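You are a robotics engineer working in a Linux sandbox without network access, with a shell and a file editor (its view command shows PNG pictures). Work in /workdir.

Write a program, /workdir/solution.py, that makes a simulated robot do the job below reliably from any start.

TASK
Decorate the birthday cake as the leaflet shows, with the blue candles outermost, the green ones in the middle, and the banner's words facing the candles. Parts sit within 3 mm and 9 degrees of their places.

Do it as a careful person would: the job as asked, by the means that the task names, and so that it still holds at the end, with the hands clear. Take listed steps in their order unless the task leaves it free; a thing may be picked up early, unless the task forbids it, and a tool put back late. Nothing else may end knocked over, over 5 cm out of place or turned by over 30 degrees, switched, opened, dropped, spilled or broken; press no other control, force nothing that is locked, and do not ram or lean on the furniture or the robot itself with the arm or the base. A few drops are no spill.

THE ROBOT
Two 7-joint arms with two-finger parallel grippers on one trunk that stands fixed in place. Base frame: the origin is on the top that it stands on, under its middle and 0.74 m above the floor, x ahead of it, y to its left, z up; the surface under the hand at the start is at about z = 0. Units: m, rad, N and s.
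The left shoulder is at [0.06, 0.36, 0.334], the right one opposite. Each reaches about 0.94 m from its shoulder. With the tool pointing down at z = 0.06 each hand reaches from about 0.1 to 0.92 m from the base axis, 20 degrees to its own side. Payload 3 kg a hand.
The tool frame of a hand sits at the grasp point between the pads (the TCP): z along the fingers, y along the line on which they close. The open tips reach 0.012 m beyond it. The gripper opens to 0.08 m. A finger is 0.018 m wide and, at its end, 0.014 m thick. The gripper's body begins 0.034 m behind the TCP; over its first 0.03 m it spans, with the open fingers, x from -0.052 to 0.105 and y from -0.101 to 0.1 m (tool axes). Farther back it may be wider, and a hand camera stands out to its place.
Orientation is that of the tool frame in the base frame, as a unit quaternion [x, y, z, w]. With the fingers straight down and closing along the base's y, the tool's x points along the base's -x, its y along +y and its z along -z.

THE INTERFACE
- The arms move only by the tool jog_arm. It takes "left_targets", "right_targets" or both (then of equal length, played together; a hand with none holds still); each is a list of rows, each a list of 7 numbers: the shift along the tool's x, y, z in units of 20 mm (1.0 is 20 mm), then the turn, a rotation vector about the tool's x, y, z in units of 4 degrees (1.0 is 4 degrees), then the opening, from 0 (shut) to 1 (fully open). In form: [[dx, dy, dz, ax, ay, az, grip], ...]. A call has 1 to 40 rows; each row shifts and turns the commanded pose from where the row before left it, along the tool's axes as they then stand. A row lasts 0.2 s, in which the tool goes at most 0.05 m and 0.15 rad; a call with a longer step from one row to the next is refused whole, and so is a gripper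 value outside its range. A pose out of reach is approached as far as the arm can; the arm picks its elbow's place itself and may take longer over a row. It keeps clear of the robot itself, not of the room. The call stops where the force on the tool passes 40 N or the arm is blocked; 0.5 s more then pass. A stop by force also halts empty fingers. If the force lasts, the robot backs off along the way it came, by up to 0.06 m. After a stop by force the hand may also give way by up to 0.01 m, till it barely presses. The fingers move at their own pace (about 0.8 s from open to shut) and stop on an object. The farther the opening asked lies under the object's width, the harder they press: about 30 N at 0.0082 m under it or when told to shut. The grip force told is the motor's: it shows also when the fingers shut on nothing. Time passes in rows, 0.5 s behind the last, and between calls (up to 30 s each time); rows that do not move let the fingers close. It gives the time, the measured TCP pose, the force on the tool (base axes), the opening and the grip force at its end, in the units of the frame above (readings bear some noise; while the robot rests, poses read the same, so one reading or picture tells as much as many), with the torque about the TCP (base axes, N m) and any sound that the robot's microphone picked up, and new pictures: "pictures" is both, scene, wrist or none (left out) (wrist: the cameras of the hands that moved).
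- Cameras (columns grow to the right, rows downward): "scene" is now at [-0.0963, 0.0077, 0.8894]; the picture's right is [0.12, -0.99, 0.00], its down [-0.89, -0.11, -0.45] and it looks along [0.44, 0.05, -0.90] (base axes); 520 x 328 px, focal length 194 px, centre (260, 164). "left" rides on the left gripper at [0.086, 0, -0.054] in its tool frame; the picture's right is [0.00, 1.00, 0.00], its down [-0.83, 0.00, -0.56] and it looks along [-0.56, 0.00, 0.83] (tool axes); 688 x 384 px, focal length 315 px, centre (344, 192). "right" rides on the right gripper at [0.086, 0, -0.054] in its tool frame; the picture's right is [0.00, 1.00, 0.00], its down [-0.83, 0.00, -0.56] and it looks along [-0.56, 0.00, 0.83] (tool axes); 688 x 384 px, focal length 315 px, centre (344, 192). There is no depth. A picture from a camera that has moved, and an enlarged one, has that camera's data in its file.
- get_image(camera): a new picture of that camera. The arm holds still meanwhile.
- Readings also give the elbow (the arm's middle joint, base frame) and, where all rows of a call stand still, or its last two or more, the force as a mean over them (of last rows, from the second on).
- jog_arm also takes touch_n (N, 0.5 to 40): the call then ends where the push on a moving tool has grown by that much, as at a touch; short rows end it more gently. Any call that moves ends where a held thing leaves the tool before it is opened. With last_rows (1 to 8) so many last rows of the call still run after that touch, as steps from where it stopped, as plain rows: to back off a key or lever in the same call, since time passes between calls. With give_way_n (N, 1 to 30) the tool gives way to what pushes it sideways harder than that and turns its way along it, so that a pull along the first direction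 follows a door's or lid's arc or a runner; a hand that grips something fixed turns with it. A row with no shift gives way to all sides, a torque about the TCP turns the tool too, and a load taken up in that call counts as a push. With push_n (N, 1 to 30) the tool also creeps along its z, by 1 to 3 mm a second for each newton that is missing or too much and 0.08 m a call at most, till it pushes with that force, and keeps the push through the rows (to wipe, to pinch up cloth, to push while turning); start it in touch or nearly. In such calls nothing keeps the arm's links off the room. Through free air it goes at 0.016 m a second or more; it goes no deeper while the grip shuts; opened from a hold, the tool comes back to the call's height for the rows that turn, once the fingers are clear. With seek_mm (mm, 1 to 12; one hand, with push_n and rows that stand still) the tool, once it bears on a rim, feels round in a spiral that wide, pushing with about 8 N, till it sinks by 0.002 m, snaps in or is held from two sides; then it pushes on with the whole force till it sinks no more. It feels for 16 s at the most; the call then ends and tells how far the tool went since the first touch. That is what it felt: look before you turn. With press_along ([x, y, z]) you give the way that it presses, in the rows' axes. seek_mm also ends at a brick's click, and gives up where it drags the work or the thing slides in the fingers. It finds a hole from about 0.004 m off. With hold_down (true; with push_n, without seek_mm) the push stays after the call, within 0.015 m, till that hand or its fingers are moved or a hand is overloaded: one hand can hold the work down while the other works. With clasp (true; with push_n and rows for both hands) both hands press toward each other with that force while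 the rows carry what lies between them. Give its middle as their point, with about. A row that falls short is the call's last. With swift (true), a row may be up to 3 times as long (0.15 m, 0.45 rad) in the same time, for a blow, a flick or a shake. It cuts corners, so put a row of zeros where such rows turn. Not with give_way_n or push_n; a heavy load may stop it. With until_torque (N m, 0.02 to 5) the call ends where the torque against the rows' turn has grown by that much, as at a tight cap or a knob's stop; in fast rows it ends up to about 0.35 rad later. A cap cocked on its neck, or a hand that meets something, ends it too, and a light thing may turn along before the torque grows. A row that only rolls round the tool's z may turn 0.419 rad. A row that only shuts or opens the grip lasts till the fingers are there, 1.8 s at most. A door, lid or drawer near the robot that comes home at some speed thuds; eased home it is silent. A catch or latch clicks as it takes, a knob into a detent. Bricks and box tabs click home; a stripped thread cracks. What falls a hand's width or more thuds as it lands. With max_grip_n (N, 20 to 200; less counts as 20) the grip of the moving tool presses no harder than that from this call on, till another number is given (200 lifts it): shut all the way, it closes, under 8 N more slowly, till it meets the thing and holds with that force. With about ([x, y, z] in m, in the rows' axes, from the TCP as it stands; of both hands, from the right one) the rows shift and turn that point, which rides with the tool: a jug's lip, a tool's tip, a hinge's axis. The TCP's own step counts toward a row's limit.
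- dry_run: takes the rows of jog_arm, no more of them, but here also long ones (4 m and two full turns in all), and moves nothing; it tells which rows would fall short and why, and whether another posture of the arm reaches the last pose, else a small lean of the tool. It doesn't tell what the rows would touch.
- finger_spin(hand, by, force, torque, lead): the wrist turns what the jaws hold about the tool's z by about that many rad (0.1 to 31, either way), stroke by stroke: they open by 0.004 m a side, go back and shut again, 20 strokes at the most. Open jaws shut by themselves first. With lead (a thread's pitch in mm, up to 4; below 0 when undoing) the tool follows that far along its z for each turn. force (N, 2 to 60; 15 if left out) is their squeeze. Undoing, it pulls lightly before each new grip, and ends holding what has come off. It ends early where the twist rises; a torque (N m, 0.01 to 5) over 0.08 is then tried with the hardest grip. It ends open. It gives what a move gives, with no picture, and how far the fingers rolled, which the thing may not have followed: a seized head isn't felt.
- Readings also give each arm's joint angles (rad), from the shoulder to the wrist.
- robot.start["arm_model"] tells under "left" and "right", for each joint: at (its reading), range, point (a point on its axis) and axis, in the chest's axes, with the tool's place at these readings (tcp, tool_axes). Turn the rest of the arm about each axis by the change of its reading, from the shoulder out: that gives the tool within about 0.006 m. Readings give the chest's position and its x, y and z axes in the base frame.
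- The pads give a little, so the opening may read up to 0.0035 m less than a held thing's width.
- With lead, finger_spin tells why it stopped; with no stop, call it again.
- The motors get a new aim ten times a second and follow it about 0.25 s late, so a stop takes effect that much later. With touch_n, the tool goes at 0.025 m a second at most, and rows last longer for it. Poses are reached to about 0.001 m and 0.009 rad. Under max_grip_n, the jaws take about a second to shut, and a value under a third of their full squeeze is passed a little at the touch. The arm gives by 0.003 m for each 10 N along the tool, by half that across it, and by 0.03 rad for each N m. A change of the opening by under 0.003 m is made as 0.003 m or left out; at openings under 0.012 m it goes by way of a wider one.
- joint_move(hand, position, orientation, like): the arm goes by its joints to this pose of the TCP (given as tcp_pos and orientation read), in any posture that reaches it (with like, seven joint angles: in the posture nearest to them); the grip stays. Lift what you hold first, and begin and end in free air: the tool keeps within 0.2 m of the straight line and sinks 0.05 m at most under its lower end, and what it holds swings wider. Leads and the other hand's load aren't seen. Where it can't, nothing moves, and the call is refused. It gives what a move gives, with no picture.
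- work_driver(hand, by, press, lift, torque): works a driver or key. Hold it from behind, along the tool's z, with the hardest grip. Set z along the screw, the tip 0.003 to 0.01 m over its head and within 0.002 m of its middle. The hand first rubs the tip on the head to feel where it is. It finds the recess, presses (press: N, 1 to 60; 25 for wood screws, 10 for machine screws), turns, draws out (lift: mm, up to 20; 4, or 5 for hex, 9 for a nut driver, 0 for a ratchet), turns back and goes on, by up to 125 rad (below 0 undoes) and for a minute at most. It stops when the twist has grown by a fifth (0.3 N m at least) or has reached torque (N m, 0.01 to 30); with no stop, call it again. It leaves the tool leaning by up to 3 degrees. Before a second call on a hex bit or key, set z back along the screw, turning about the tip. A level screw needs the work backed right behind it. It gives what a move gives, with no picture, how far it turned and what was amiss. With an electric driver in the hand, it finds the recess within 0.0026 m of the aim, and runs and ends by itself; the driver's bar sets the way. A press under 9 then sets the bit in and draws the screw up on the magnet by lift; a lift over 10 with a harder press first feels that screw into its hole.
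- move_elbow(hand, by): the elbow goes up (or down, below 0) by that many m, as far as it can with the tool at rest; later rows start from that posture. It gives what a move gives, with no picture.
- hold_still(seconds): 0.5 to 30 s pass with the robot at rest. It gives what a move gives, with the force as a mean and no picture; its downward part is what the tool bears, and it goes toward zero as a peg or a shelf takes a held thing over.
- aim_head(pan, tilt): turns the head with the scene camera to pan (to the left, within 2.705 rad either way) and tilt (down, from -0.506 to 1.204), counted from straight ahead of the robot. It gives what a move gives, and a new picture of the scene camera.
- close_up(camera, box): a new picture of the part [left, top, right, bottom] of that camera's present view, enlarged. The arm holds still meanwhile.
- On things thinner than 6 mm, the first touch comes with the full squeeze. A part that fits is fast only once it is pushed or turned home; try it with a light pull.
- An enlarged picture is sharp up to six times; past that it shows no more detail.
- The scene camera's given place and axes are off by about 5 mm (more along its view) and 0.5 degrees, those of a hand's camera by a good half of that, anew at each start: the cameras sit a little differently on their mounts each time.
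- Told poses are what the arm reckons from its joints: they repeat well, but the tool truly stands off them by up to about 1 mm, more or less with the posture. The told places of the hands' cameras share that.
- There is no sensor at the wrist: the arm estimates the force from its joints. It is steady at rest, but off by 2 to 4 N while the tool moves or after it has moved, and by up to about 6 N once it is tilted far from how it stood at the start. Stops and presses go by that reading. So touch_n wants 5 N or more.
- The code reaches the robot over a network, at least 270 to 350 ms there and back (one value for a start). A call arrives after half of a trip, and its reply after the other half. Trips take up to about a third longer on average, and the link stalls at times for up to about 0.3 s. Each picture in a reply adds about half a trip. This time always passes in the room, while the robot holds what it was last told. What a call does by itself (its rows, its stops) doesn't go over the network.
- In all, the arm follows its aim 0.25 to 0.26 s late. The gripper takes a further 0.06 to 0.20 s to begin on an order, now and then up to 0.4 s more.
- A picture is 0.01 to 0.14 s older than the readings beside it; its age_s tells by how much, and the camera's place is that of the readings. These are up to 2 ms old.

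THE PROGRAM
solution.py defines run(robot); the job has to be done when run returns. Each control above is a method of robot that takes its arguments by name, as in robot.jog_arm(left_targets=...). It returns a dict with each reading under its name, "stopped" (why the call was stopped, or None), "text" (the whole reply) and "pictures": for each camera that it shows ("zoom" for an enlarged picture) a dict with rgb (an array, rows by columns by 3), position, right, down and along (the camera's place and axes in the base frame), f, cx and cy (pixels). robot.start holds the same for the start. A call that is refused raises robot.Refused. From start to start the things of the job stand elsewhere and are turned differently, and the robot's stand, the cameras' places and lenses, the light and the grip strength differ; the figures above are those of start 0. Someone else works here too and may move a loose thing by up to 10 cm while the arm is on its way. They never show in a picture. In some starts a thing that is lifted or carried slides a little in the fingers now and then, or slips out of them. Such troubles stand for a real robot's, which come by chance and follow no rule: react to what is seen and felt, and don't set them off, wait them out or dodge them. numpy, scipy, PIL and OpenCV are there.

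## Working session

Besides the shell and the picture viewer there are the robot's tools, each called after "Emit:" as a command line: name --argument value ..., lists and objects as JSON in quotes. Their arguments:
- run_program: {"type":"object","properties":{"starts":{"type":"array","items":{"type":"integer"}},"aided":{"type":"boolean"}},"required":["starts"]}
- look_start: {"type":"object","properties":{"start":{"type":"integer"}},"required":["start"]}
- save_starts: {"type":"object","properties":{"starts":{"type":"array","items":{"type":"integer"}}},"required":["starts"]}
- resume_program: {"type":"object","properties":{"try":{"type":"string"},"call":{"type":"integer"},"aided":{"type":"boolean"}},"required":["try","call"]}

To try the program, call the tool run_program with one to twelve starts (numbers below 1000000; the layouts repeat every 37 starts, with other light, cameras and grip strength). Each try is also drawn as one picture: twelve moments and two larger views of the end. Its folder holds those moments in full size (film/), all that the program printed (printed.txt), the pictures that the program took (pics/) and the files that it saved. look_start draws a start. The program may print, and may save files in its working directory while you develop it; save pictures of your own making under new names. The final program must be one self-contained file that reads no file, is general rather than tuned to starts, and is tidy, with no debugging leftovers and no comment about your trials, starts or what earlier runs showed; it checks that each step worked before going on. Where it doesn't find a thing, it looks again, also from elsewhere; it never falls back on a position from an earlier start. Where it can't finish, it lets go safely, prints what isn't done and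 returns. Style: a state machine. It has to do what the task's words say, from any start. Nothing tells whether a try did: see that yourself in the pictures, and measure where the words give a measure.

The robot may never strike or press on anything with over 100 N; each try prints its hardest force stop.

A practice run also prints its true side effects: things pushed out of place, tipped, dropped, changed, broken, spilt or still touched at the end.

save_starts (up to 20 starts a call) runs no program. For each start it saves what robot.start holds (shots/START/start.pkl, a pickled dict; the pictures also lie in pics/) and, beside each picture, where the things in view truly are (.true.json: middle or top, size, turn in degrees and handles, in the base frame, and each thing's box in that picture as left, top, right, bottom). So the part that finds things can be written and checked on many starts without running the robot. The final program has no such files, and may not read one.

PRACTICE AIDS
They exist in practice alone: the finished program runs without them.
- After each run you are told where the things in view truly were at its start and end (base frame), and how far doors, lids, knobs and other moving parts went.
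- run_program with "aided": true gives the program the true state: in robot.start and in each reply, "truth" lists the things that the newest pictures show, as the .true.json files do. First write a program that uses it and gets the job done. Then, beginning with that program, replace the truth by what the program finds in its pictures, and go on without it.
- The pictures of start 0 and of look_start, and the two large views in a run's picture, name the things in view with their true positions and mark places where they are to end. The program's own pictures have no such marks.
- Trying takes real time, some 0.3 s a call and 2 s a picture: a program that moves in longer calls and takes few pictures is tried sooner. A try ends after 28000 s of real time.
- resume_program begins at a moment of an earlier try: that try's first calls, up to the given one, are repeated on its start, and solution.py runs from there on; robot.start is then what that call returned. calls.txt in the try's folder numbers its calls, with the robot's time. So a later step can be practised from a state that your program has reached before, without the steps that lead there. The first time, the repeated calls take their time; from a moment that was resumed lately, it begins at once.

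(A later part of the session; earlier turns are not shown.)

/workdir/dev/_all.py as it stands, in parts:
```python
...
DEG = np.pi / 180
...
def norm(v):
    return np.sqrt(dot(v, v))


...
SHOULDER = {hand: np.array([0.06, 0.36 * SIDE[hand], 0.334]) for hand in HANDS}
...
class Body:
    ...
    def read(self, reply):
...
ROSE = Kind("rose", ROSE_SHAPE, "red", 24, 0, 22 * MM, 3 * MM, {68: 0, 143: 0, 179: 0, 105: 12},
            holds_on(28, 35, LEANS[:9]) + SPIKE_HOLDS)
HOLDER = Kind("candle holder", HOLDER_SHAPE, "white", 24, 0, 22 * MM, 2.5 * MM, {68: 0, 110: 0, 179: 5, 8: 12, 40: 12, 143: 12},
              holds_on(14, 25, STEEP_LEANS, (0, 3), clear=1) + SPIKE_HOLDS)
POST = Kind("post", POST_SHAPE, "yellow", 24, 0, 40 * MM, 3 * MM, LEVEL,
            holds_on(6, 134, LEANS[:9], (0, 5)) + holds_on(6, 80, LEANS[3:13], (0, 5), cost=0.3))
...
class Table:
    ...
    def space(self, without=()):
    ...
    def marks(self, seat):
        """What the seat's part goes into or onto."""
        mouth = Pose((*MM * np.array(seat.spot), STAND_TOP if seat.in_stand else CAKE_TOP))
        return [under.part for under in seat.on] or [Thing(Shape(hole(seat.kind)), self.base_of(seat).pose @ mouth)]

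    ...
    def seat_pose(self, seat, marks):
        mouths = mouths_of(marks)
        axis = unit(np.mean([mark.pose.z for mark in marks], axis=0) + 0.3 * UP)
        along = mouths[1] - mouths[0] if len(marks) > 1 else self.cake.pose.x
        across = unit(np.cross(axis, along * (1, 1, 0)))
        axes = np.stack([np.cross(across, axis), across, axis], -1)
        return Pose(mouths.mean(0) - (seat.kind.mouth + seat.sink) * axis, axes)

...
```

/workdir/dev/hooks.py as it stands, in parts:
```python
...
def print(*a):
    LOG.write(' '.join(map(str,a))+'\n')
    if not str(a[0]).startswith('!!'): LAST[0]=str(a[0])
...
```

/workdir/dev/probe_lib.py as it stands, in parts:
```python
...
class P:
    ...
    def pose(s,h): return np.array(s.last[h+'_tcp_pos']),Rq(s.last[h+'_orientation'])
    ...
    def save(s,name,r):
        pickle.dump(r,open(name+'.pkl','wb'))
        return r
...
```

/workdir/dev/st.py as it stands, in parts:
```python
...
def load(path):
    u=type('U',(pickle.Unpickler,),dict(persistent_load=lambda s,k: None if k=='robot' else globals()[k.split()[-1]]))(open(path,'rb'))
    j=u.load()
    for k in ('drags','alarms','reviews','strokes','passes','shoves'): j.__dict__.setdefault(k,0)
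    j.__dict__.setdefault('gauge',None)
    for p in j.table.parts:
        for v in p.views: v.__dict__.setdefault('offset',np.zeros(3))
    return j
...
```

```bash
cd /workdir; cat src/c_space.py; cat dev/st.py; ls dev; ls runs/018_start41/states runs/018_start49/states
```

```text
# ---------------------------------------------------------------- free space

# Balls round the right arm's links: link, centre in the link's frame, radius. The left arm is its mirror image.
ARM_BALLS = np.array([
    (0, 0, -.08, 0, .065), (0, 0, -.03, 0, .065), (0, 0, 0, -.12, .065), (0, 0, 0, -.18, .065),
    (1, 0, 0, .03, .065), (1, 0, 0, .08, .065), (1, 0, -.12, 0, .065), (1, 0, -.17, 0, .065),
    (2, 0, 0, -.06, .06), (2, 0, 0, -.1, .065), (2, .08, .06, 0, .06), (2, .08, .02, 0, .06),
    (3, 0, 0, .02, .06), (3, 0, 0, .06, .06), (3, -.08, .095, 0, .065), (3, -.08, .06, 0, .06),
    (4, 0, 0, -.22, .065), (4, 0, .05, -.18, .055), (4, 0, .08, -.13, .04), (4, 0, .09, -.08, .04),
    (4, 0, .035, 0, .06), (4, 0, .08, 0, .06),
    (5, 0, 0, 0, .058), (5, .085, .035, 0, .055), (5, .085, -.01, 0, .055), (5, .04, .01, 0, .055),
    (5, .088, .055, 0, .05)])
SHOULDER_ROOM = 0.125  # that an arm leaves round the other shoulder
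# Boxes round the hand without its fingers: lower and upper corner in the tool's frame.
HAND_BOXES = MM * np.array([
    ((-22, -103, -58), (22, 103, -31)), ((-33, -105, -112), (33, 105, -58)),
    ((-55, -19, -84), (-28, 19, -43)), ((67, -16, -86), (108, 16, -47)),
    ((25, -8, -99), (72, 8, -64)), ((-48, -48, -170), (48, 48, -108)),
    ((-26, -103, -152), (26, 103, -110))])


def hand_boxes(opening):
    g = opening / 2 / MM
    finger = MM * np.array([((-9, g, -6), (9, g + 14.5, 8)), ((-6, g, 8), (6, g + 14.5, 12)),
                            ((-10.5, g + 5, -34), (10.5, g + 26, -9))])
    twin = finger.copy()
    twin[:, :, 1] = -finger[:, ::-1, 1]
    return np.concatenate([finger, twin, HAND_BOXES])


def box_distance(points, low, high):
    beyond = np.maximum(low - points, points - high)
    x, y, z = beyond[..., 0], beyond[..., 1], beyond[..., 2]
    outside = np.sqrt(np.maximum(x, 0) ** 2 + np.maximum(y, 0) ** 2 + np.maximum(z, 0) ** 2)
    return outside + np.minimum(np.maximum(np.maximum(x, y), z), 0)


def hand_distance(points, opening):
    """From points in the tool's frame to the hand."""
    return np.min([box_distance(points, *box) for box in hand_boxes(opening)], axis=0)


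def box_edges(boxes, step):
    """Points along the edges of boxes."""
    points = []
    for low, high in boxes:
        counts = np.ceil((high - low) / step).astype(int) + 1
        lattice = np.stack(grid(*map(np.linspace, low, high, counts)), -1)
        points.append(lattice[(np.isclose(lattice, low) | np.isclose(lattice, high)).sum(1) >= 2])
    return np.concatenate(points)


HAND_EDGES = box_edges(HAND_BOXES, 0.035)


@cache
def hand_points(opening):
    fingers = hand_boxes(opening)[:6]
    return np.concatenate([box_edges(fingers[[0, 3]], 0.01), box_edges(fingers[[1, 2, 4, 5]], 0.015), HAND_EDGES])


def arm_balls(hand, q):
    links = link_poses(hand, q)
    index, mirror = ARM_BALLS[:, 0].astype(int), -SIDE[hand]
    centres = ARM_BALLS[:, 1:4] * np.where(index[:, None] % 2, (1, 1, mirror), (1, mirror, 1))
    return links.p[..., index, :] + (links.R[..., index, :, :] @ centres[..., None])[..., 0]


def with_radius(points, radius):
    return np.column_stack([points, np.broadcast_to(radius, len(points))])


def moved_balls(pose, balls):
    return with_radius(pose.to_world(balls[:, :3]), balls[:, 3])


NO_BALLS = np.zeros((0, 4))


@dataclass
class Space:
    """What one arm has to keep clear of."""
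    low: np.ndarray  # the free room's corners
    high: np.ndarray
    drums: list = field(default_factory=list)  # x, y, radius and top of upright cylinders
    boxes: list = field(default_factory=list)  # pose, lower and upper corner
    balls: np.ndarray = field(default_factory=NO_BALLS.copy)
    refused: list = field(default_factory=list)  # hands with postures that the robot would not go to

    def with_arm(self, hand, q, opening, load=NO_BALLS):
        tool = tool_pose(hand, q)
        balls = [self.balls, with_radius(arm_balls(hand, q), ARM_BALLS[:, 4] + 0.01),
                 with_radius(tool.to_world(hand_points(opening)), 0), moved_balls(tool, load)]
        boxes = self.boxes + [(tool, *box) for box in hand_boxes(opening)]
        return replace(self, boxes=boxes, balls=np.concatenate(balls))

    def solid_distance(self, points):
        distance = np.minimum(points - self.low, self.high - points).min(-1)
        for x, y, radius, top in self.drums:
            side = np.hypot(points[..., 0] - x, points[..., 1] - y) - radius
            over = points[..., 2] - top
            outside = np.hypot(np.maximum(side, 0), np.maximum(over, 0))
            distance = np.minimum(distance, outside + np.minimum(np.maximum(side, over), 0))
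        for pose, low, high in self.boxes:
            near = norm(points - pose.at(*(low + high) / 2)) < norm(high - low) / 2 + 0.11
            local = (points[near] - pose.p) @ pose.R
            distance[near] = np.minimum(distance[near], box_distance(local, low, high))
        return distance

    def distance(self, points):
        distance = self.solid_distance(points)
        batch = 1 + 10 ** 6 // (1 + distance.size)
        for first in range(0, len(self.balls), batch):
            centres, radius = self.balls[first:first + batch, :3], self.balls[first:first + batch, 3]
            square = dot(points, points)[..., None] - 2 * points @ centres.T + dot(centres, centres)
            distance = np.minimum(distance, (np.sqrt(np.maximum(square, 0)) - radius).min(-1))
        return distance

    def hand_clearance(self, tools, opening, load=NO_BALLS):
        """For an array of tool poses; clearances above 4 cm are not told apart."""
        clearance = np.minimum(self.solid_distance(tools.to_world(hand_points(opening))).min(-1), 0.04)
        balls = self.balls[box_distance(self.balls[:, :3], tools.p.min(0), tools.p.max(0)) < 0.25 + self.balls[:, 3]]
        local = tools.to_local(balls[:, :3])
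        radius = np.broadcast_to(balls[:, 3], local.shape[:-1])
        near = norm(local + 0.07 * UP) < 0.18 + radius
        to_balls = np.ones(near.shape)
        to_balls[near] = hand_distance(local[near], opening) - radius[near]
        clearance = np.minimum(clearance, to_balls.min(-1, initial=1))
        if len(load):
            carried = self.distance(tools.to_world(load[:, :3])) - load[:, 3]
            clearance = np.minimum(clearance, carried.min(-1))
        return clearance

    def arm_gaps(self, hand, q, opening):
        """For an array of postures: the links' gap to the room, the arm's to the robot, and to refused postures."""
        balls, radius, tool = arm_balls(hand, q), ARM_BALLS[:, 4], tool_pose(hand, q)
        shoulder = SHOULDER[OTHER[hand]][None]
        own = [(norm(balls[:, :8, None] - balls[:, None, 20:]) - radius[:8, None] - radius[20:]).min(-1) - 0.005,
               hand_distance(tool.to_local(balls[:, :20]), opening) - radius[:20],
               norm(balls - shoulder) - radius - SHOULDER_ROOM,
               hand_distance(tool.to_local(shoulder), opening) - SHOULDER_ROOM]
        refused = [0.2 * np.abs(q - bad)[:, :6].max(-1) - 0.04 for arm, bad in self.refused if arm == hand]
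        return np.array([(self.distance(balls[:, 6:]) - radius[6:]).min(-1) - 0.005,
                         np.concatenate(own, -1).min(-1), np.min([np.ones(len(q)), *refused], axis=0)])

    def gaps(self, hand, q, opening, load=NO_BALLS):
        """The same, with the hand's clearance in front."""
        return np.vstack([self.hand_clearance(tool_pose(hand, q), opening, load), self.arm_gaps(hand, q, opening)])


def open_space():
    return Space(np.full(3, -9.0), np.full(3, 9.0))


# ---------------------------------------------------------------- planning

TWISTS = DEG * np.arange(-100, 101, 20)
JOINT_ROOM = 0.07
TRAVEL_CLEARANCE = 0.02


@dataclass
class Posture:
    """One candidate of a search, with the joint angles at each of its stations."""
    index: int
    q: np.ndarray
    cost: float


def strain_of(hand, q):
    """How awkward postures are."""
    limits, straight_wrist = np.maximum(0.3 - joint_room(q), 0), np.maximum(0.6 - q[..., 5], 0)
    twisted = 0.04 * q[..., 0] ** 2 + 0.1 * q[..., 4] ** 2
    return 12 * limits ** 2 + 4 * straight_wrist ** 2 + 0.5 * elbow_swivel(hand, q) ** 2 + twisted


def least_strain(hand, tools):
    """For each tool pose the strain of the arm's easiest posture; infinite when out of reach."""
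    q = np.array([joints_for(hand, tools, twist) for twist in TWISTS[1::2]])
    return np.where(joint_room(q) > JOINT_ROOM, strain_of(hand, q), np.inf).min(0)


def sweep_clearance(space, stations, opening):
    """The hand's least clearance at the stations and halfway between them."""
    halves = [Pose((a.p + b.p) / 2, a.R) for a, b in zip(stations, stations[1:])]
    return np.min([space.hand_clearance(tools, opening) for tools in [*stations, *halves]], axis=0)


def postures(space, hand, stations, opening, cost=0.0, near=None, groups=None, least=0.5 * MM, most=8):
    """The cheapest candidates, one of each group, that the arm can take through all stations with one twist.

    Each station is an array of tool poses, with one entry for each candidate.
    """
    count = len(stations[0].p)
    groups = np.arange(count) if groups is None else groups
    index, twist = grid(np.nonzero(np.isfinite(np.broadcast_to(cost, count)))[0], TWISTS)
    q = np.zeros((len(index), 0, 7))
    for station in stations:
        q = np.concatenate([q, joints_for(hand, station[index], twist)[:, None]], 1)
        keep = (joint_room(q[:, -1]) > JOINT_ROOM) & (np.abs(q[:, -1, 3:] - q[:, 0, 3:]).max(-1) < 1.3)
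        index, twist, q = index[keep], twist[keep], q[keep]
    cost = np.broadcast_to(cost, count)[index] + strain_of(hand, q).max(-1)
    if near is not None:
        cost = cost + 0.15 * np.abs(q[:, 0] - near).max(-1)
    clearance, to_beat = np.full(count, np.inf), np.full(groups.max() + 1, np.inf)
    found, waiting = {}, np.argsort(cost)
    while len(waiting):
        batch, waiting = waiting[:150], waiting[150:]
        fresh = np.unique(index[batch][np.isinf(clearance[index[batch]])])
        if len(fresh):
            clearance[fresh] = sweep_clearance(space, [station[fresh] for station in stations], opening)
        batch = batch[clearance[index[batch]] > least]
        if len(batch):
            gaps = space.arm_gaps(hand, q[batch].reshape(-1, 7), opening).min(0).reshape(len(batch), -1).min(-1)
            for i, gap in zip(batch, gaps):
                total = cost[i] + crowding(clearance[index[i]]) + max(1 - gap / 0.04, 0) ** 2
                if gap > max(least, 0.005) and total < to_beat[groups[index[i]]]:
                    to_beat[groups[index[i]]] = total
                    found[groups[index[i]]] = Posture(index[i], q[i], total)
        limit = np.minimum(to_beat, np.sort(to_beat)[:most].max())[groups[index[waiting]]]
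        known = clearance[index[waiting]]
        waiting = waiting[(known > least) & (cost[waiting] + crowding(known) < limit)]
    return sorted(found.values(), key=lambda posture: posture.cost)[:most]


def crowding(clearance):
    return 0.5 * np.maximum(1 - clearance / 0.015, 0) ** 2 + 1.5 * np.maximum(1 - clearance / 0.003, 0)


def pieces(hand, start, goal):
    """Postures on a joint move, so close together that the tool keeps near the straight lines between them."""
    path = tool_pose(hand, np.linspace(start, goal, 15)).p
    chord = np.linspace(path[0], path[-1], len(path))
    if norm(path - chord).max() < 0.15 and path[:, 2].min() > chord[:, 2].min() - 0.035:
        return [goal]
    return pieces(hand, start, (start + goal) / 2) + pieces(hand, (start + goal) / 2, goal)


def find_route(spaces, hand, start, goal, opening, load, rng):
    """Postures that lead from start to goal in straight joint moves, or None.

    Near its ends a route may have less than the usual clearance, but only of the sort that is short there.
    """
    def gaps(q):
        return np.concatenate([space.gaps(hand, q, opening, load) for space in spaces])

    ends = np.array([start, goal])
    end_points, end_gaps = tool_pose(hand, ends).p, gaps(ends).T[..., None] - MM

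    def is_clear(q):
        away = norm(tool_pose(hand, q).p - end_points[:, None])[:, None]
        need = np.maximum(end_gaps + 0.1 * away, np.minimum(end_gaps + 0.5 * away, 2 * MM))
        return (gaps(q) >= np.minimum(need.min(0), TRAVEL_CLEARANCE)).all(0)

    def is_open(a, b):
        q = np.linspace(a, b, 3 + int(np.abs((b - a) * [2, 2, 2, 2, 1, 1, 0.5]).max() / 0.05))
        return is_clear(q[::5]).all() and is_clear(q).all()

    if is_open(start, goal):
        return [goal]
    count = 90
    share = np.clip(rng.uniform(-0.3, 1.3, count), 0, 1)
    between = start + share[:, None] * (goal - start)
    spread = np.linspace(0.02, 0.2, count)[:, None]
    tools, (up, back, out) = tool_pose(hand, between), rng.uniform(0, 1.3, (3, count, 1)) ** 2
    away = up * UP - back * tools.z + out * SIDE[hand] * EY + 0.4 * rng.normal(size=(count, 3))
    vias = joints_for(hand, tools.shifted(spread * away), twist_of(hand, between) * rng.uniform(0.3, 1.2, count))
    shaken = between + rng.normal(size=(count, 7)) * spread * 2.5
    vias = np.concatenate([vias, shaken])
    vias = vias[joint_room(vias) > JOINT_ROOM]
    vias = vias[is_clear(vias)] if len(vias) else vias
    vias = sorted(vias, key=lambda q: norm(q - start) + norm(q - goal))
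    from_start, to_goal = [], []
    for via in vias[:70]:
        first, second = is_open(start, via), is_open(via, goal)
        if first and second:
            return [via, goal]
        if first or second:
            (from_start if first else to_goal).append(via)
    pairs = [(a, b) for a in from_start for b in to_goal]
    pairs.sort(key=lambda pair: norm(pair[0] - start) + norm(pair[1] - pair[0]) + norm(goal - pair[1]))
    return next(([a, b, goal] for a, b in pairs[:80] if is_open(a, b)), None)


exec(open('/workdir/dev/lib.py').read())
View.__getstate__=lambda s:s.__dict__
def load(path):
    u=type('U',(pickle.Unpickler,),dict(persistent_load=lambda s,k: None if k=='robot' else globals()[k.split()[-1]]))(open(path,'rb'))
    j=u.load()
    for k in ('drags','alarms','reviews','strokes','passes','shoves'): j.__dict__.setdefault(k,0)
    j.__dict__.setdefault('gauge',None)
    for p in j.table.parts:
        for v in p.views: v.__dict__.setdefault('offset',np.zeros(3))
    return j
def why(space,hand,tools,opening,stations=None):
    st=stations or stations_of(tools)
    for i in range(len(st[0].p)):
        S=[s[[i]] for s in st]; hc=[round(space.hand_clearance(s,opening)[0]/MM,1) for s in S]; best=None
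        for tw in TWISTS:
            q=np.array([joints_for(hand,s,tw)[0] for s in S]); jr=np.nan_to_num(joint_room(q),nan=-9)
            ac=space.arm_gaps(hand,np.nan_to_num(q),opening).min(0)
            sc=min(jr.min()-JOINT_ROOM,(ac.min()-.005)*5)
            if best is None or sc>best[0]: best=(sc,round(tw/DEG),jr.round(2).tolist(),(ac/MM).round().tolist(),q[jr.argmin()].round(1).tolist())
        print(hand,i,hc,best[1:])
_all.py
ba.py
ba13.pkl
ba2.pkl
ba8.pkl
ctx.sh
dd.sh
dry.py
ed.py
fk0.py
fm.py
hooks.py
kin.py
layouts.pkl
lib.py
meas.py
mk.sh
mk_tables.py
mont.py
p1.py
p2.py
p3.py
p4.py
p5.py
p6.py
pk.py
probe2.py
probe3.py
probe_lib.py
real.pkl
rec.py
st.py
t_c1.py
t_c2.py
t_c3.py
t_d1.py
t_d2.py
t_d3.py
t_d4.py
t_d5.py
t_d6.py
t_d7.py
t_d8.py
t_dim.py
t_fit.py
t_jog.py
t_k1.py
t_k2.py
t_l1.py
t_o1.py
t_pad.py
t_pad2.py
t_pad3.py
t_ref.py
t_ref2.py
t_rose.py
t_s0.py
t_s1.py
t_s2.py
t_s3.py
t_seats.py
t_top.py
t_tug.py
t_tug2.py
t_tug3.py
t_tug4.py
t_tug5.py
t_wall.py
tables.pkl
tr.sh
runs/018_start41/states:
0029_choose.pkl
0034_choose.pkl
0037_choose.pkl
0077_choose.pkl
0120_choose.pkl
0162_choose.pkl
0194_trouble.pkl
0216_choose.pkl
0247_choose.pkl
0285_choose.pkl
0345_choose.pkl
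0375_choose.pkl
0389_choose.pkl
0405_choose.pkl
0422_choose.pkl
0438_choose.pkl
0451_choose.pkl
0457_choose.pkl
0457_trouble.pkl
0459_choose.pkl
0462_choose.pkl
0475_choose.pkl
0490_choose.pkl
0507_choose.pkl
0527_choose.pkl
0540_choose.pkl
0554_choose.pkl
0571_choose.pkl
0585_choose.pkl
0599_choose.pkl
0612_choose.pkl
0617_choose.pkl
0620_choose.pkl
0634_choose.pkl
0648_choose.pkl
0661_choose.pkl
0677_choose.pkl
0695_choose.pkl
0698_choose.pkl
0713_choose.pkl
0717_choose.pkl
0730_choose.pkl
0743_choose.pkl
0747_choose.pkl
0760_choose.pkl
0776_choose.pkl
0793_choose.pkl
0809_choose.pkl
0822_choose.pkl
0836_choose.pkl
0850_choose.pkl
0863_choose.pkl
0866_choose.pkl
0878_choose.pkl
0883_choose.pkl
0896_choose.pkl
0909_choose.pkl
0911_choose.pkl
0922_choose.pkl
0925_choose.pkl
0939_choose.pkl
0953_choose.pkl
0969_choose.pkl
0986_choose.pkl
1006_choose.pkl
1019_choose.pkl
1024_choose.pkl
1024_trouble.pkl
1115_choose.pkl
1115_trouble.pkl
1122_choose.pkl
1220_choose.pkl
1220_trouble.pkl
1309_choose.pkl
1309_trouble.pkl
1350_trouble.pkl
1369_trouble.pkl
1396_choose.pkl
1396_trouble.pkl
1403_choose.pkl
1403_trouble.pkl

runs/018_start49/states:
0025_choose.pkl
0028_choose.pkl
0083_choose.pkl
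0096_choose.pkl
0096_trouble.pkl
0099_choose.pkl
0164_choose.pkl
0181_choose.pkl
0232_choose.pkl
0263_choose.pkl
0294_choose.pkl
0326_choose.pkl
0355_choose.pkl
0382_choose.pkl
0396_choose.pkl
0398_choose.pkl
0401_choose.pkl
0414_choose.pkl
0428_choose.pkl
0441_choose.pkl
0457_choose.pkl
0466_choose.pkl
0466_trouble.pkl
0482_choose.pkl
0499_choose.pkl
0515_choose.pkl
0535_choose.pkl
0540_choose.pkl
0549_choose.pkl
0549_trouble.pkl
0565_choose.pkl
0579_choose.pkl
0594_choose.pkl
0610_choose.pkl
0624_choose.pkl
0640_choose.pkl
0657_choose.pkl
0670_choose.pkl
0674_choose.pkl
0688_choose.pkl
0705_choose.pkl
0722_choose.pkl
0736_choose.pkl
0750_choose.pkl
0767_choose.pkl
0783_choose.pkl
0796_choose.pkl
0810_choose.pkl
0815_choose.pkl
0828_choose.pkl
0842_choose.pkl
0857_choose.pkl
0861_choose.pkl
0874_choose.pkl
0890_choose.pkl
0906_choose.pkl
0919_choose.pkl
0932_choose.pkl
0946_choose.pkl
0959_choose.pkl
0978_choose.pkl
0994_choose.pkl
1010_choose.pkl
1010_trouble.pkl
1016_choose.pkl
1016_trouble.pkl
1098_trouble.pkl
1120_choose.pkl
1120_trouble.pkl
1209_choose.pkl
1209_trouble.pkl
1298_choose.pkl
1298_trouble.pkl
1303_choose.pkl
1303_trouble.pkl
1349_choose.pkl
1354_choose.pkl
1354_trouble.pkl
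```

```bash
cd /workdir; cat src/i_crew.py; ls shots | head -50; ls shots/4 shots/4/pics 2>/dev/null
```

```text
# ---------------------------------------------------------------- the two arms at the table

GRIP_FORCE = 20
TOUCH_FORCE = 5
BUMP_FORCE = 9
BASE_ROOMS = [(*shoulder[:2], 0.103, 0.14) for shoulder in SHOULDER.values()]  # that the robot keeps its hands out of


@dataclass
class Load:
    """A part in a hand."""
    hand: str
    part: Part
    hold: Hold


class Crew(Body):
    """Moves the arms among the things on the table, and takes pictures with what is known to stand in the way."""

    def __init__(self, robot, table, rng):
        super().__init__(robot)
        self.table, self.rng = table, rng
        self.load = None

    def holds_part(self, hand):
        return self.load is not None and self.load.hand == hand

    def carried(self):
        """The held part, at its present pose."""
        self.load.part.pose = self.tool[self.load.hand] @ self.load.hold.tool.inverse()
        return self.load.part

    def note_grasp(self, pose):
        """Takes a measured pose of the held part as its place in the fingers."""
        self.load.hold = Hold(pose.inverse() @ self.tool[self.load.hand], self.load.hold.width, 0.0)
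        self.carried()

    def check_load(self):
        if self.load and self.opening[self.load.hand] < max(self.load.hold.width - 5 * MM, MM):
            part, self.load = self.carried(), None
            raise Lost(part, "has slipped out of the fingers")

    def jog(self, hand, *targets, **options):
        stopped = super().jog(hand, *targets, **options)
        self.check_load()
        return stopped

    def joint_move(self, hand, q, splits=3):
        try:
            return super().joint_move(hand, q, splits)
        finally:
            self.check_load()

    def load_balls(self, hand):
        if not self.holds_part(hand):
            return NO_BALLS
        return moved_balls(self.load.hold.tool.inverse(), self.load.part.shape.balls)

    def fixed_space(self, without=()):
        space = self.table.space([*without, self.load.part] if self.load else without)
        return replace(space, drums=space.drums + BASE_ROOMS, refused=self.refused[-3:])

    def space_beside(self, hand, stations=None, space=None):
        """The free space with this hand's arm in it, where it is or at the stations."""
        space = space or self.fixed_space()
        for q in [self.q[hand]] if stations is None else stations:
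            space = space.with_arm(hand, q, self.opening[hand], self.load_balls(hand))
        return space

    def try_travel(self, hand, goal):
        """Goes to the posture if there is a way past the other arm as it stands. Returns its success."""
        spaces = self.fixed_space(), self.space_beside(OTHER[hand], space=open_space())
        route = find_route(spaces, hand, self.q[hand], goal, self.opening[hand], self.load_balls(hand), self.rng)
        return route and all(self.joint_move(hand, piece) for q in route for piece in pieces(hand, self.q[hand], q))

    def travel(self, hand, stations):
        """Goes to the first of the postures; the other arm first makes way for all of them."""
        other = OTHER[hand]
        for attempt in range(4):
            if attempt:
                self.make_way(other, [self.q[hand], *stations])
            if attempt == 3:
                self.make_way(hand)
            space = self.space_beside(other, space=open_space())
            gap = space.gaps(hand, stations, self.opening[hand], self.load_balls(hand))[:2].min()
            if gap > (0.0 if attempt else 0.03) and self.try_travel(hand, stations[0]):
                return
        raise Trouble(f"the {hand} arm finds no way")

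    def make_way(self, hand, stations=None):
        """Takes the arm up and out to its own side, clear of the other arm at the stations."""
        count, side = 300, SIDE[hand]
        spots = self.rng.uniform((0.15, 0.2, 0.4), (0.55, 0.7, 0.65), (count, 3))
        tools = Pose(spots * (1, side, 1), rotation(self.rng.normal(size=(count, 3)) * (0.3, 0.3, 0.8)) @ TOOL_DOWN)
        space = self.space_beside(OTHER[hand], stations)
        cost = 4 * norm(spots - (0.4, 0.55, 0.5))
        for posture in postures(space, hand, [tools], self.opening[hand], cost, self.q[hand], least=0.035, most=4):
            if self.try_travel(hand, posture.q[0]):
                return True
        return False

    def steer(self, hand, *targets, **options):
        """Like jog, but allows for how far the tool stands off its commanded pose."""
        offset = self.tool[hand].inverse() @ self.aim[hand]
        return self.jog(hand, *(target @ offset for target in targets), **options)

    def arm_screens(self, hand, q):
        return [Thing(hand_shape(round(self.opening[hand], 3)), tool_pose(hand, q)),
                Balls(with_radius(arm_balls(hand, q), ARM_BALLS[:, 4]))]

    def shoot(self, hand, points=None, margin=0.008):
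        """A picture, or a close-up of the points."""
        view = self.picture(hand) if points is None else self.close_up(hand, points, margin)
        if self.load:
            self.carried()
        fingers = Thing(hand_shape(round(self.opening[hand], 3), 6), self.tool[hand])
        view.in_way = [fingers, *self.arm_screens(OTHER[hand], self.q[OTHER[hand]])]
        view.screens = self.table.screens()
        view.doubt = 0.3 * MM + 0.004 * (view.pose.p[2] if points is None else norm(np.mean(points, 0) - view.pose.p))
        return view

    def eyes_round(self, target, distances, elevations, count=900):
        """Random places for a camera round the target."""
        rise, distance = self.rng.uniform(*elevations, count)[:, None] * DEG, self.rng.uniform(*distances, count)
        directions = np.cos(rise) * heading(self.rng.uniform(-np.pi, np.pi, count)) + np.sin(rise) * UP
        return target + distance[:, None] * directions

    def lookouts(self, hand, space, points, eyes, screens, cost=0.0, most=4):
        """Postures from which the hand's camera has the points in sight."""
        tools = view_poses(points.mean(0), eyes, self.rng)
        local = (tools @ CAMERA_MOUNT).to_local(points)
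        framed = (np.abs(local[..., :2] / local[..., 2:] + (0, 0.13)) < (0.95, 0.42)).all(-1)
        hidden = 1 - np.mean(framed.T & [in_sight(screens, eyes, point, 1.5 * MM) for point in points], axis=0)
        cost = np.where(hidden < 0.5, cost + 6 * hidden, np.inf)
        sides = (np.arctan2(*(eyes - points.mean(0))[:, :2].T) / (40 * DEG) + 5).astype(int)
        return postures(space, hand, [tools], self.opening[hand], cost, self.q[hand], sides, 0.025, most)

    def look_at(self, points, eyes, cost=0.0, without=()):
        """Brings whichever free hand does it best to one of the eyes, and returns that hand."""
        space, screens = self.fixed_space(), self.table.screens(without)
        found = [(posture, hand) for hand in HANDS if not self.holds_part(hand)
                 for posture in self.lookouts(hand, space, points, eyes, screens, cost, 2)]
        for posture, hand in sorted(found, key=lambda pair: pair[0].cost):
            try:
                self.travel(hand, posture.q)
            except Trouble as trouble:
                print(trouble)
                continue
            if not in_sight(self.arm_screens(OTHER[hand], self.q[OTHER[hand]]), points, self.camera(hand).p, 0.02).all():
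                self.make_way(OTHER[hand])
            return hand
        raise Trouble("no camera gets a view")


class Gauge:
    """Views of a seat from the working hand's camera and from the free hand's, which is moved about for it."""

    def __init__(self, crew, seat, reach):
        self.crew, self.seat, self.reach, self.observer = crew, seat, reach, OTHER[reach.hand]
        self.marks, self.found = crew.table.marks(seat), []
        self.latest = {}  # the last view of each camera, from which the next one takes its offset

    @property
    def mouths(self):
        return mouths_of(self.marks)

    def move_observer(self, tool, part, others):
        """To where the seat shows beside the working hand at this tool pose, from another side than the others."""
        crew, reach, mouths, is_hole = self.crew, self.reach, self.mouths, not self.seat.on
        points = np.concatenate([mouths + rise * UP for rise in (0.002, 0.008, 0.018 if is_hole else -0.006)])
        screens = crew.table.screens([part, *self.marks]) + crew.arm_screens(reach.hand, reach.q[2])[1:]
        screens.append(Thing(hand_shape(round(crew.opening[reach.hand], 3)), tool))
        eyes = crew.eyes_round(mouths.mean(0), (0.15, 0.42), (17, 58) if is_hole else (8, 45), 2000)
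        sights = mouths.mean(0) - eyes
        cost = 5 * np.max([dot(unit(sights), unit(mouths.mean(0) - other)) ** 2 for other in others], axis=0)
        cost += 4 * norm(sights) + 2 * (unit(sights)[:, 2] + (0.5 if is_hole else 0.35)) ** 2
        cost += 8 * ~in_sight(screens, eyes, points[0], 2.5 * MM)
        space = crew.space_beside(reach.hand, reach.q[1:])
        self.latest.pop(self.observer, None)
        for attempt in range(2):
            if attempt:
                crew.make_way(self.observer, reach.q[1:])
            for posture in crew.lookouts(self.observer, space, points, eyes, screens, cost, 4):
                if crew.try_travel(self.observer, posture.q[0]):
                    return
        raise Trouble(f"the {self.observer} camera gets no view of the seat")

    def view(self, hand, points):
        view, earlier = self.crew.shoot(hand, points), self.latest.get(hand)
        if earlier and earlier.offset.any():
            view.shift(earlier.offset, 0.4 * MM)
        self.latest[hand] = view
        return view

    def register(self, views):
        """Finds the seat's marks, and shifts the views till they agree on them. Tells which show which mark."""
        shown = []
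        for mark in self.marks:
            shift, tilt = (0.3 * MM, 0.4 * DEG) if mark in self.found else (2.5 * MM, 1.5 * DEG)
            turns = [tilt * mark.pose.x, tilt * mark.pose.y] if self.seat.on else []
            freedom = Freedom(mouths_of([mark])[0], [shift * EX, shift * EY, 0.4 * shift * UP], turns)
            clear = [view.without(mark, self.crew.table.base_of(self.seat)) for view in views]
            fit = fit_pose(mark.shape, mark.pose, freedom, clear, self.crew.rng, 2500)
            shown.append(fit.borne_out(20 if self.seat.on else 8))
            if shown[-1].any():
                mark.pose = fit.pose
                self.found.append(mark)
            for view, pixels in compress(zip(views, fit.shifts), shown[-1]):
                view.shift(-view.pose.R[:, :2] @ pixels / view.scale_at(mark.middle), 0.08 * MM)
        for view in views:
            if not view.offset.any():
                view.doubt = 2 * MM
        return np.array(shown)

    def spread(self, views, shown):
        """The sine of the widest angle between views that show a mark, for the mark that is worst off."""
        sights = unit(np.array([view.pose.p for view in views]) - self.mouths.mean(0))
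        sines = norm(np.cross(sights[:, None], sights))
        return min(sines[np.ix_(good, good)].max(initial=0) for good in shown)
0
1
10
11
12
13
14
15
16
17
18
19
2
3
4
5
6
7
8
9
shots/4:
pics
start.pkl

shots/4/pics:
000_left.json
000_left.png
000_left.true.json
000_right.json
000_right.png
000_right.true.json
000_scene.json
000_scene.png
000_scene.true.json
```

```bash
cd /workdir; cat > dev/t_u1.py <<'E'
exec(open('/workdir/dev/st.py').read())
np.set_printoptions(suppress=True,linewidth=170,precision=3)
import sys
for path in ('runs/018_start41/states/0375_choose.pkl','runs/018_start49/states/0382_choose.pkl'):
    j=load(path); t=j.table
    print(path,'cake',t.cake.pose.p, 'yaw',np.arctan2(t.cake.pose.x[1],t.cake.pose.x[0])/DEG, 'walls',t.space().low,t.space().high)
    for s in t.seats:
        if s.kind in(HOLDER,POST,ROSE):
            p=t.seat_pose(s,t.marks(s)).p if not s.on else None
            print(s, s.part is not None, p, 'dist to R shoulder %.3f'%norm((p-SHOULDER['right'])[:2]), 'to L %.3f'%norm((p-SHOULDER['left'])[:2]))
E
python dev/t_u1.py; python - <<'E'
from PIL import Image
a=Image.open('/workdir/shots/4/pics/000_scene.png');b=Image.open('/workdir/shots/12/pics/000_scene.png')
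im=Image.new('RGB',(a.width*2*1,a.height*2));im=Image.new('RGB',(a.width+b.width,a.height));im.paste(a,(0,0));im.paste(b,(a.width,0));im=im.resize((im.width*3//2,im.height*3//2));im.save('/workdir/v/a.png')
E
```

```text
runs/018_start41/states/0375_choose.pkl cake [ 0.259 -0.257  0.   ] yaw 0.4188591913024316 walls [-0.5   -0.816  0.   ] [0.736 1.3   1.4  ]
the red rose at (0, -14) mm True [ 0.259 -0.271  0.065] dist to R shoulder 0.218 to L 0.662
the red rose at (-34, 8) mm True [ 0.225 -0.249  0.065] dist to R shoulder 0.199 to L 0.631
the red rose at (34, 8) mm True [ 0.293 -0.249  0.065] dist to R shoulder 0.258 to L 0.652
the yellow post at (-60, 48) mm True [ 0.199 -0.209  0.047] dist to R shoulder 0.205 to L 0.586
the yellow post at (60, 48) mm True [ 0.319 -0.208  0.047] dist to R shoulder 0.300 to L 0.625
the white candle holder at (-68.6, -18.4) mm False [ 0.191 -0.276  0.065] dist to R shoulder 0.156 to L 0.649
the white candle holder at (-50.2, -50.2) mm False [ 0.209 -0.307  0.065] dist to R shoulder 0.158 to L 0.684
the white candle holder at (-18.4, -68.6) mm False [ 0.241 -0.326  0.065] dist to R shoulder 0.185 to L 0.709
the white candle holder at (18.4, -68.6) mm False [ 0.278 -0.325  0.065] dist to R shoulder 0.221 to L 0.719
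the white candle holder at (50.2, -50.2) mm False [ 0.31  -0.307  0.065] dist to R shoulder 0.255 to L 0.712
the white candle holder at (68.6, -18.4) mm False [ 0.328 -0.275  0.065] dist to R shoulder 0.281 to L 0.689
runs/018_start49/states/0382_choose.pkl cake [ 0.259 -0.209  0.   ] yaw 6.478731513444641 walls [-0.5   -0.828  0.   ] [0.736 1.3   1.4  ]
the red rose at (0, -14) mm True [ 0.261 -0.223  0.065] dist to R shoulder 0.243 to L 0.617
the red rose at (-34, 8) mm True [ 0.224 -0.205  0.065] dist to R shoulder 0.226 to L 0.589
the red rose at (34, 8) mm True [ 0.292 -0.198  0.065] dist to R shoulder 0.283 to L 0.604
the yellow post at (-60, 48) mm True [ 0.194 -0.169  0.047] dist to R shoulder 0.234 to L 0.545
the yellow post at (60, 48) mm True [ 0.313 -0.155  0.047] dist to R shoulder 0.326 to L 0.574
the white candle holder at (-68.6, -18.4) mm False [ 0.193 -0.235  0.065] dist to R shoulder 0.182 to L 0.610
the white candle holder at (-50.2, -50.2) mm False [ 0.215 -0.265  0.065] dist to R shoulder 0.182 to L 0.644
the white candle holder at (-18.4, -68.6) mm False [ 0.249 -0.28   0.065] dist to R shoulder 0.205 to L 0.667
the white candle holder at (18.4, -68.6) mm False [ 0.285 -0.276  0.065] dist to R shoulder 0.240 to L 0.674
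the white candle holder at (50.2, -50.2) mm False [ 0.315 -0.254  0.065] dist to R shoulder 0.276 to L 0.664
the white candle holder at (68.6, -18.4) mm False [ 0.329 -0.22   0.065] dist to R shoulder 0.303 to L 0.639
```

View /workdir/v/a.png

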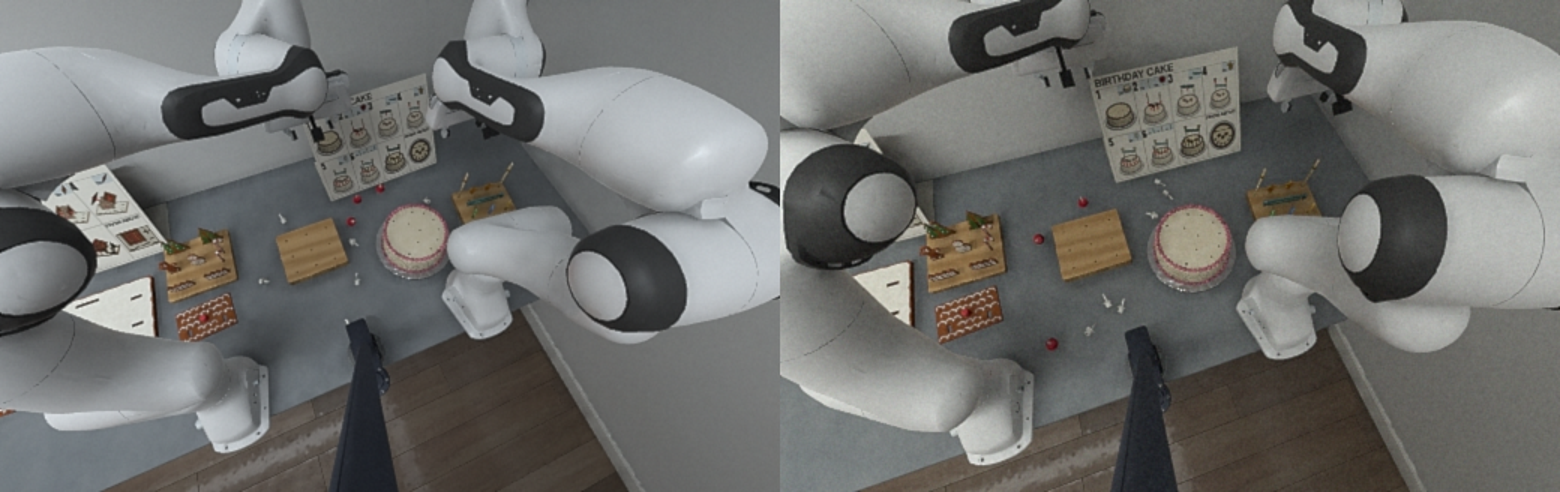

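```bash
cd /workdir; cat dev/t_ref2.py | head -60; grep -h "REFUSED" runs/01[0-9]_*/log.txt | cut -c1-220 | sed 's/\[.*//' | sort | uniq -c | sort -rn | head -20; grep -h -o "jog.*\] [a-zA-Z].*" runs/01[0-9]_*/log.txt | sed 's/.*\] //' | sed 's/[0-9.]\+/N/g' | sort | uniq -c | sort -rn | head -20; grep -rl dry_run dev runs/*/calls.txt | head
```

```text
exec(open('/workdir/dev/st.py').read())
import re,ast
R=[]
for f in sorted(glob.glob('/workdir/runs/01[0-9]*/log.txt')+glob.glob('/workdir/runs/02*/log.txt')):
    L=open(f).read().split('\n'); seen=set()
    for i,l in enumerate(L):
        m=re.match(r'\s*REFUSED joint_move (.*?) (\[.*?\]) from (\{.*\})',l)
        if m:
            g=np.array(ast.literal_eval(m[2])); Q={k:np.array(v) for k,v in ast.literal_eval(m[3]).items()}
            nxt=next((x for x in L[i+1:i+9] if 'move ' in x and 'REF' not in x),'')
            hand=min(Q,key=lambda h:np.abs(Q[h]-g).sum())
            R.append((f.split('/')[3],i,m[1][:22],hand,g,Q))
bare=Space(-9*np.ones(3),9*np.ones(3))
def comps(hand,q,qo):
    balls,radius,tool=arm_balls(hand,q),ARM_BALLS[:,4],tool_pose(hand,q); sp=bare.with_arm(OTHER[hand],qo,.03)
    wrist=(norm(balls[:,:8,None]-balls[:,None,20:])-radius[:8,None]-radius[20:]).min((1,2))
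    own=(hand_distance(tool.to_local(balls[:,:20]),.03)-radius[:20])
    sh=SHOULDER[OTHER[hand]][None]
    mast=replace(bare,drums=[MAST])
    return np.stack([np.minimum(sp.solid_distance(tool.to_world(hand_points(.03))).min(-1),(hand_distance(tool.to_local(sp.balls[:,:3]),.03)-sp.balls[:,3]).min(-1)),(sp.distance(balls[:,6:])-radius[6:]).min(-1),wrist,own[:,:12].min(-1),own[:,12:].min(-1),(norm(balls-sh)-radius).min(-1),hand_distance(tool.to_local(sh),.08)[:,0],(mast.distance(balls)-radius).min(-1)],-1)/MM
print('hand-other links-other wrist own-low own-fore shl shh mast')
last=None
for run,i,why_,hand,g,Q in R:
    if np.abs(Q[hand]-g).max()<.35 or last is None or last[0]!=run or i-last[1]>6:
        c=comps(hand,np.linspace(Q[hand],g,12),Q[OTHER[hand]])
        print(run[2:3]+run[9:],i,why_[9:15],hand[0],f'{np.abs(Q[hand]-g).max():.2f}',c[-1].round().astype(int),c.min(0).round().astype(int)[:2],tool_pose(hand,g).p.round(2))
    last=run,i
    195     REFUSED joint_move it found no way there; nothing moved 
   6758 
     21 stopped in row N (right hand): the force on the tool changed by as much as was asked; the commanded pose now lies on the row's line, as far along as the tool got
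     17 stopped in row N (left hand): the force on the tool changed by as much as was asked; the commanded pose now lies on the row's line, as far along as the tool got
      3 stopped in row N (left hand): the arm was blocked (forearm on something outside); the commanded pose is now the measured one
      1 stopped in row N (right hand): the held thing left the tool; the commanded pose is now the measured one
      1 stopped in row N (left hand): the force on the tool passed its limit at N N (the readings are from after the stop); the commanded pose is now the measured one
      1 stopped in row N (left hand): the arm was blocked (hand on something outside); the commanded pose is now the measured one
runs/014_start2/calls.txt
runs/015_start0/calls.txt
runs/016_start0/calls.txt
```

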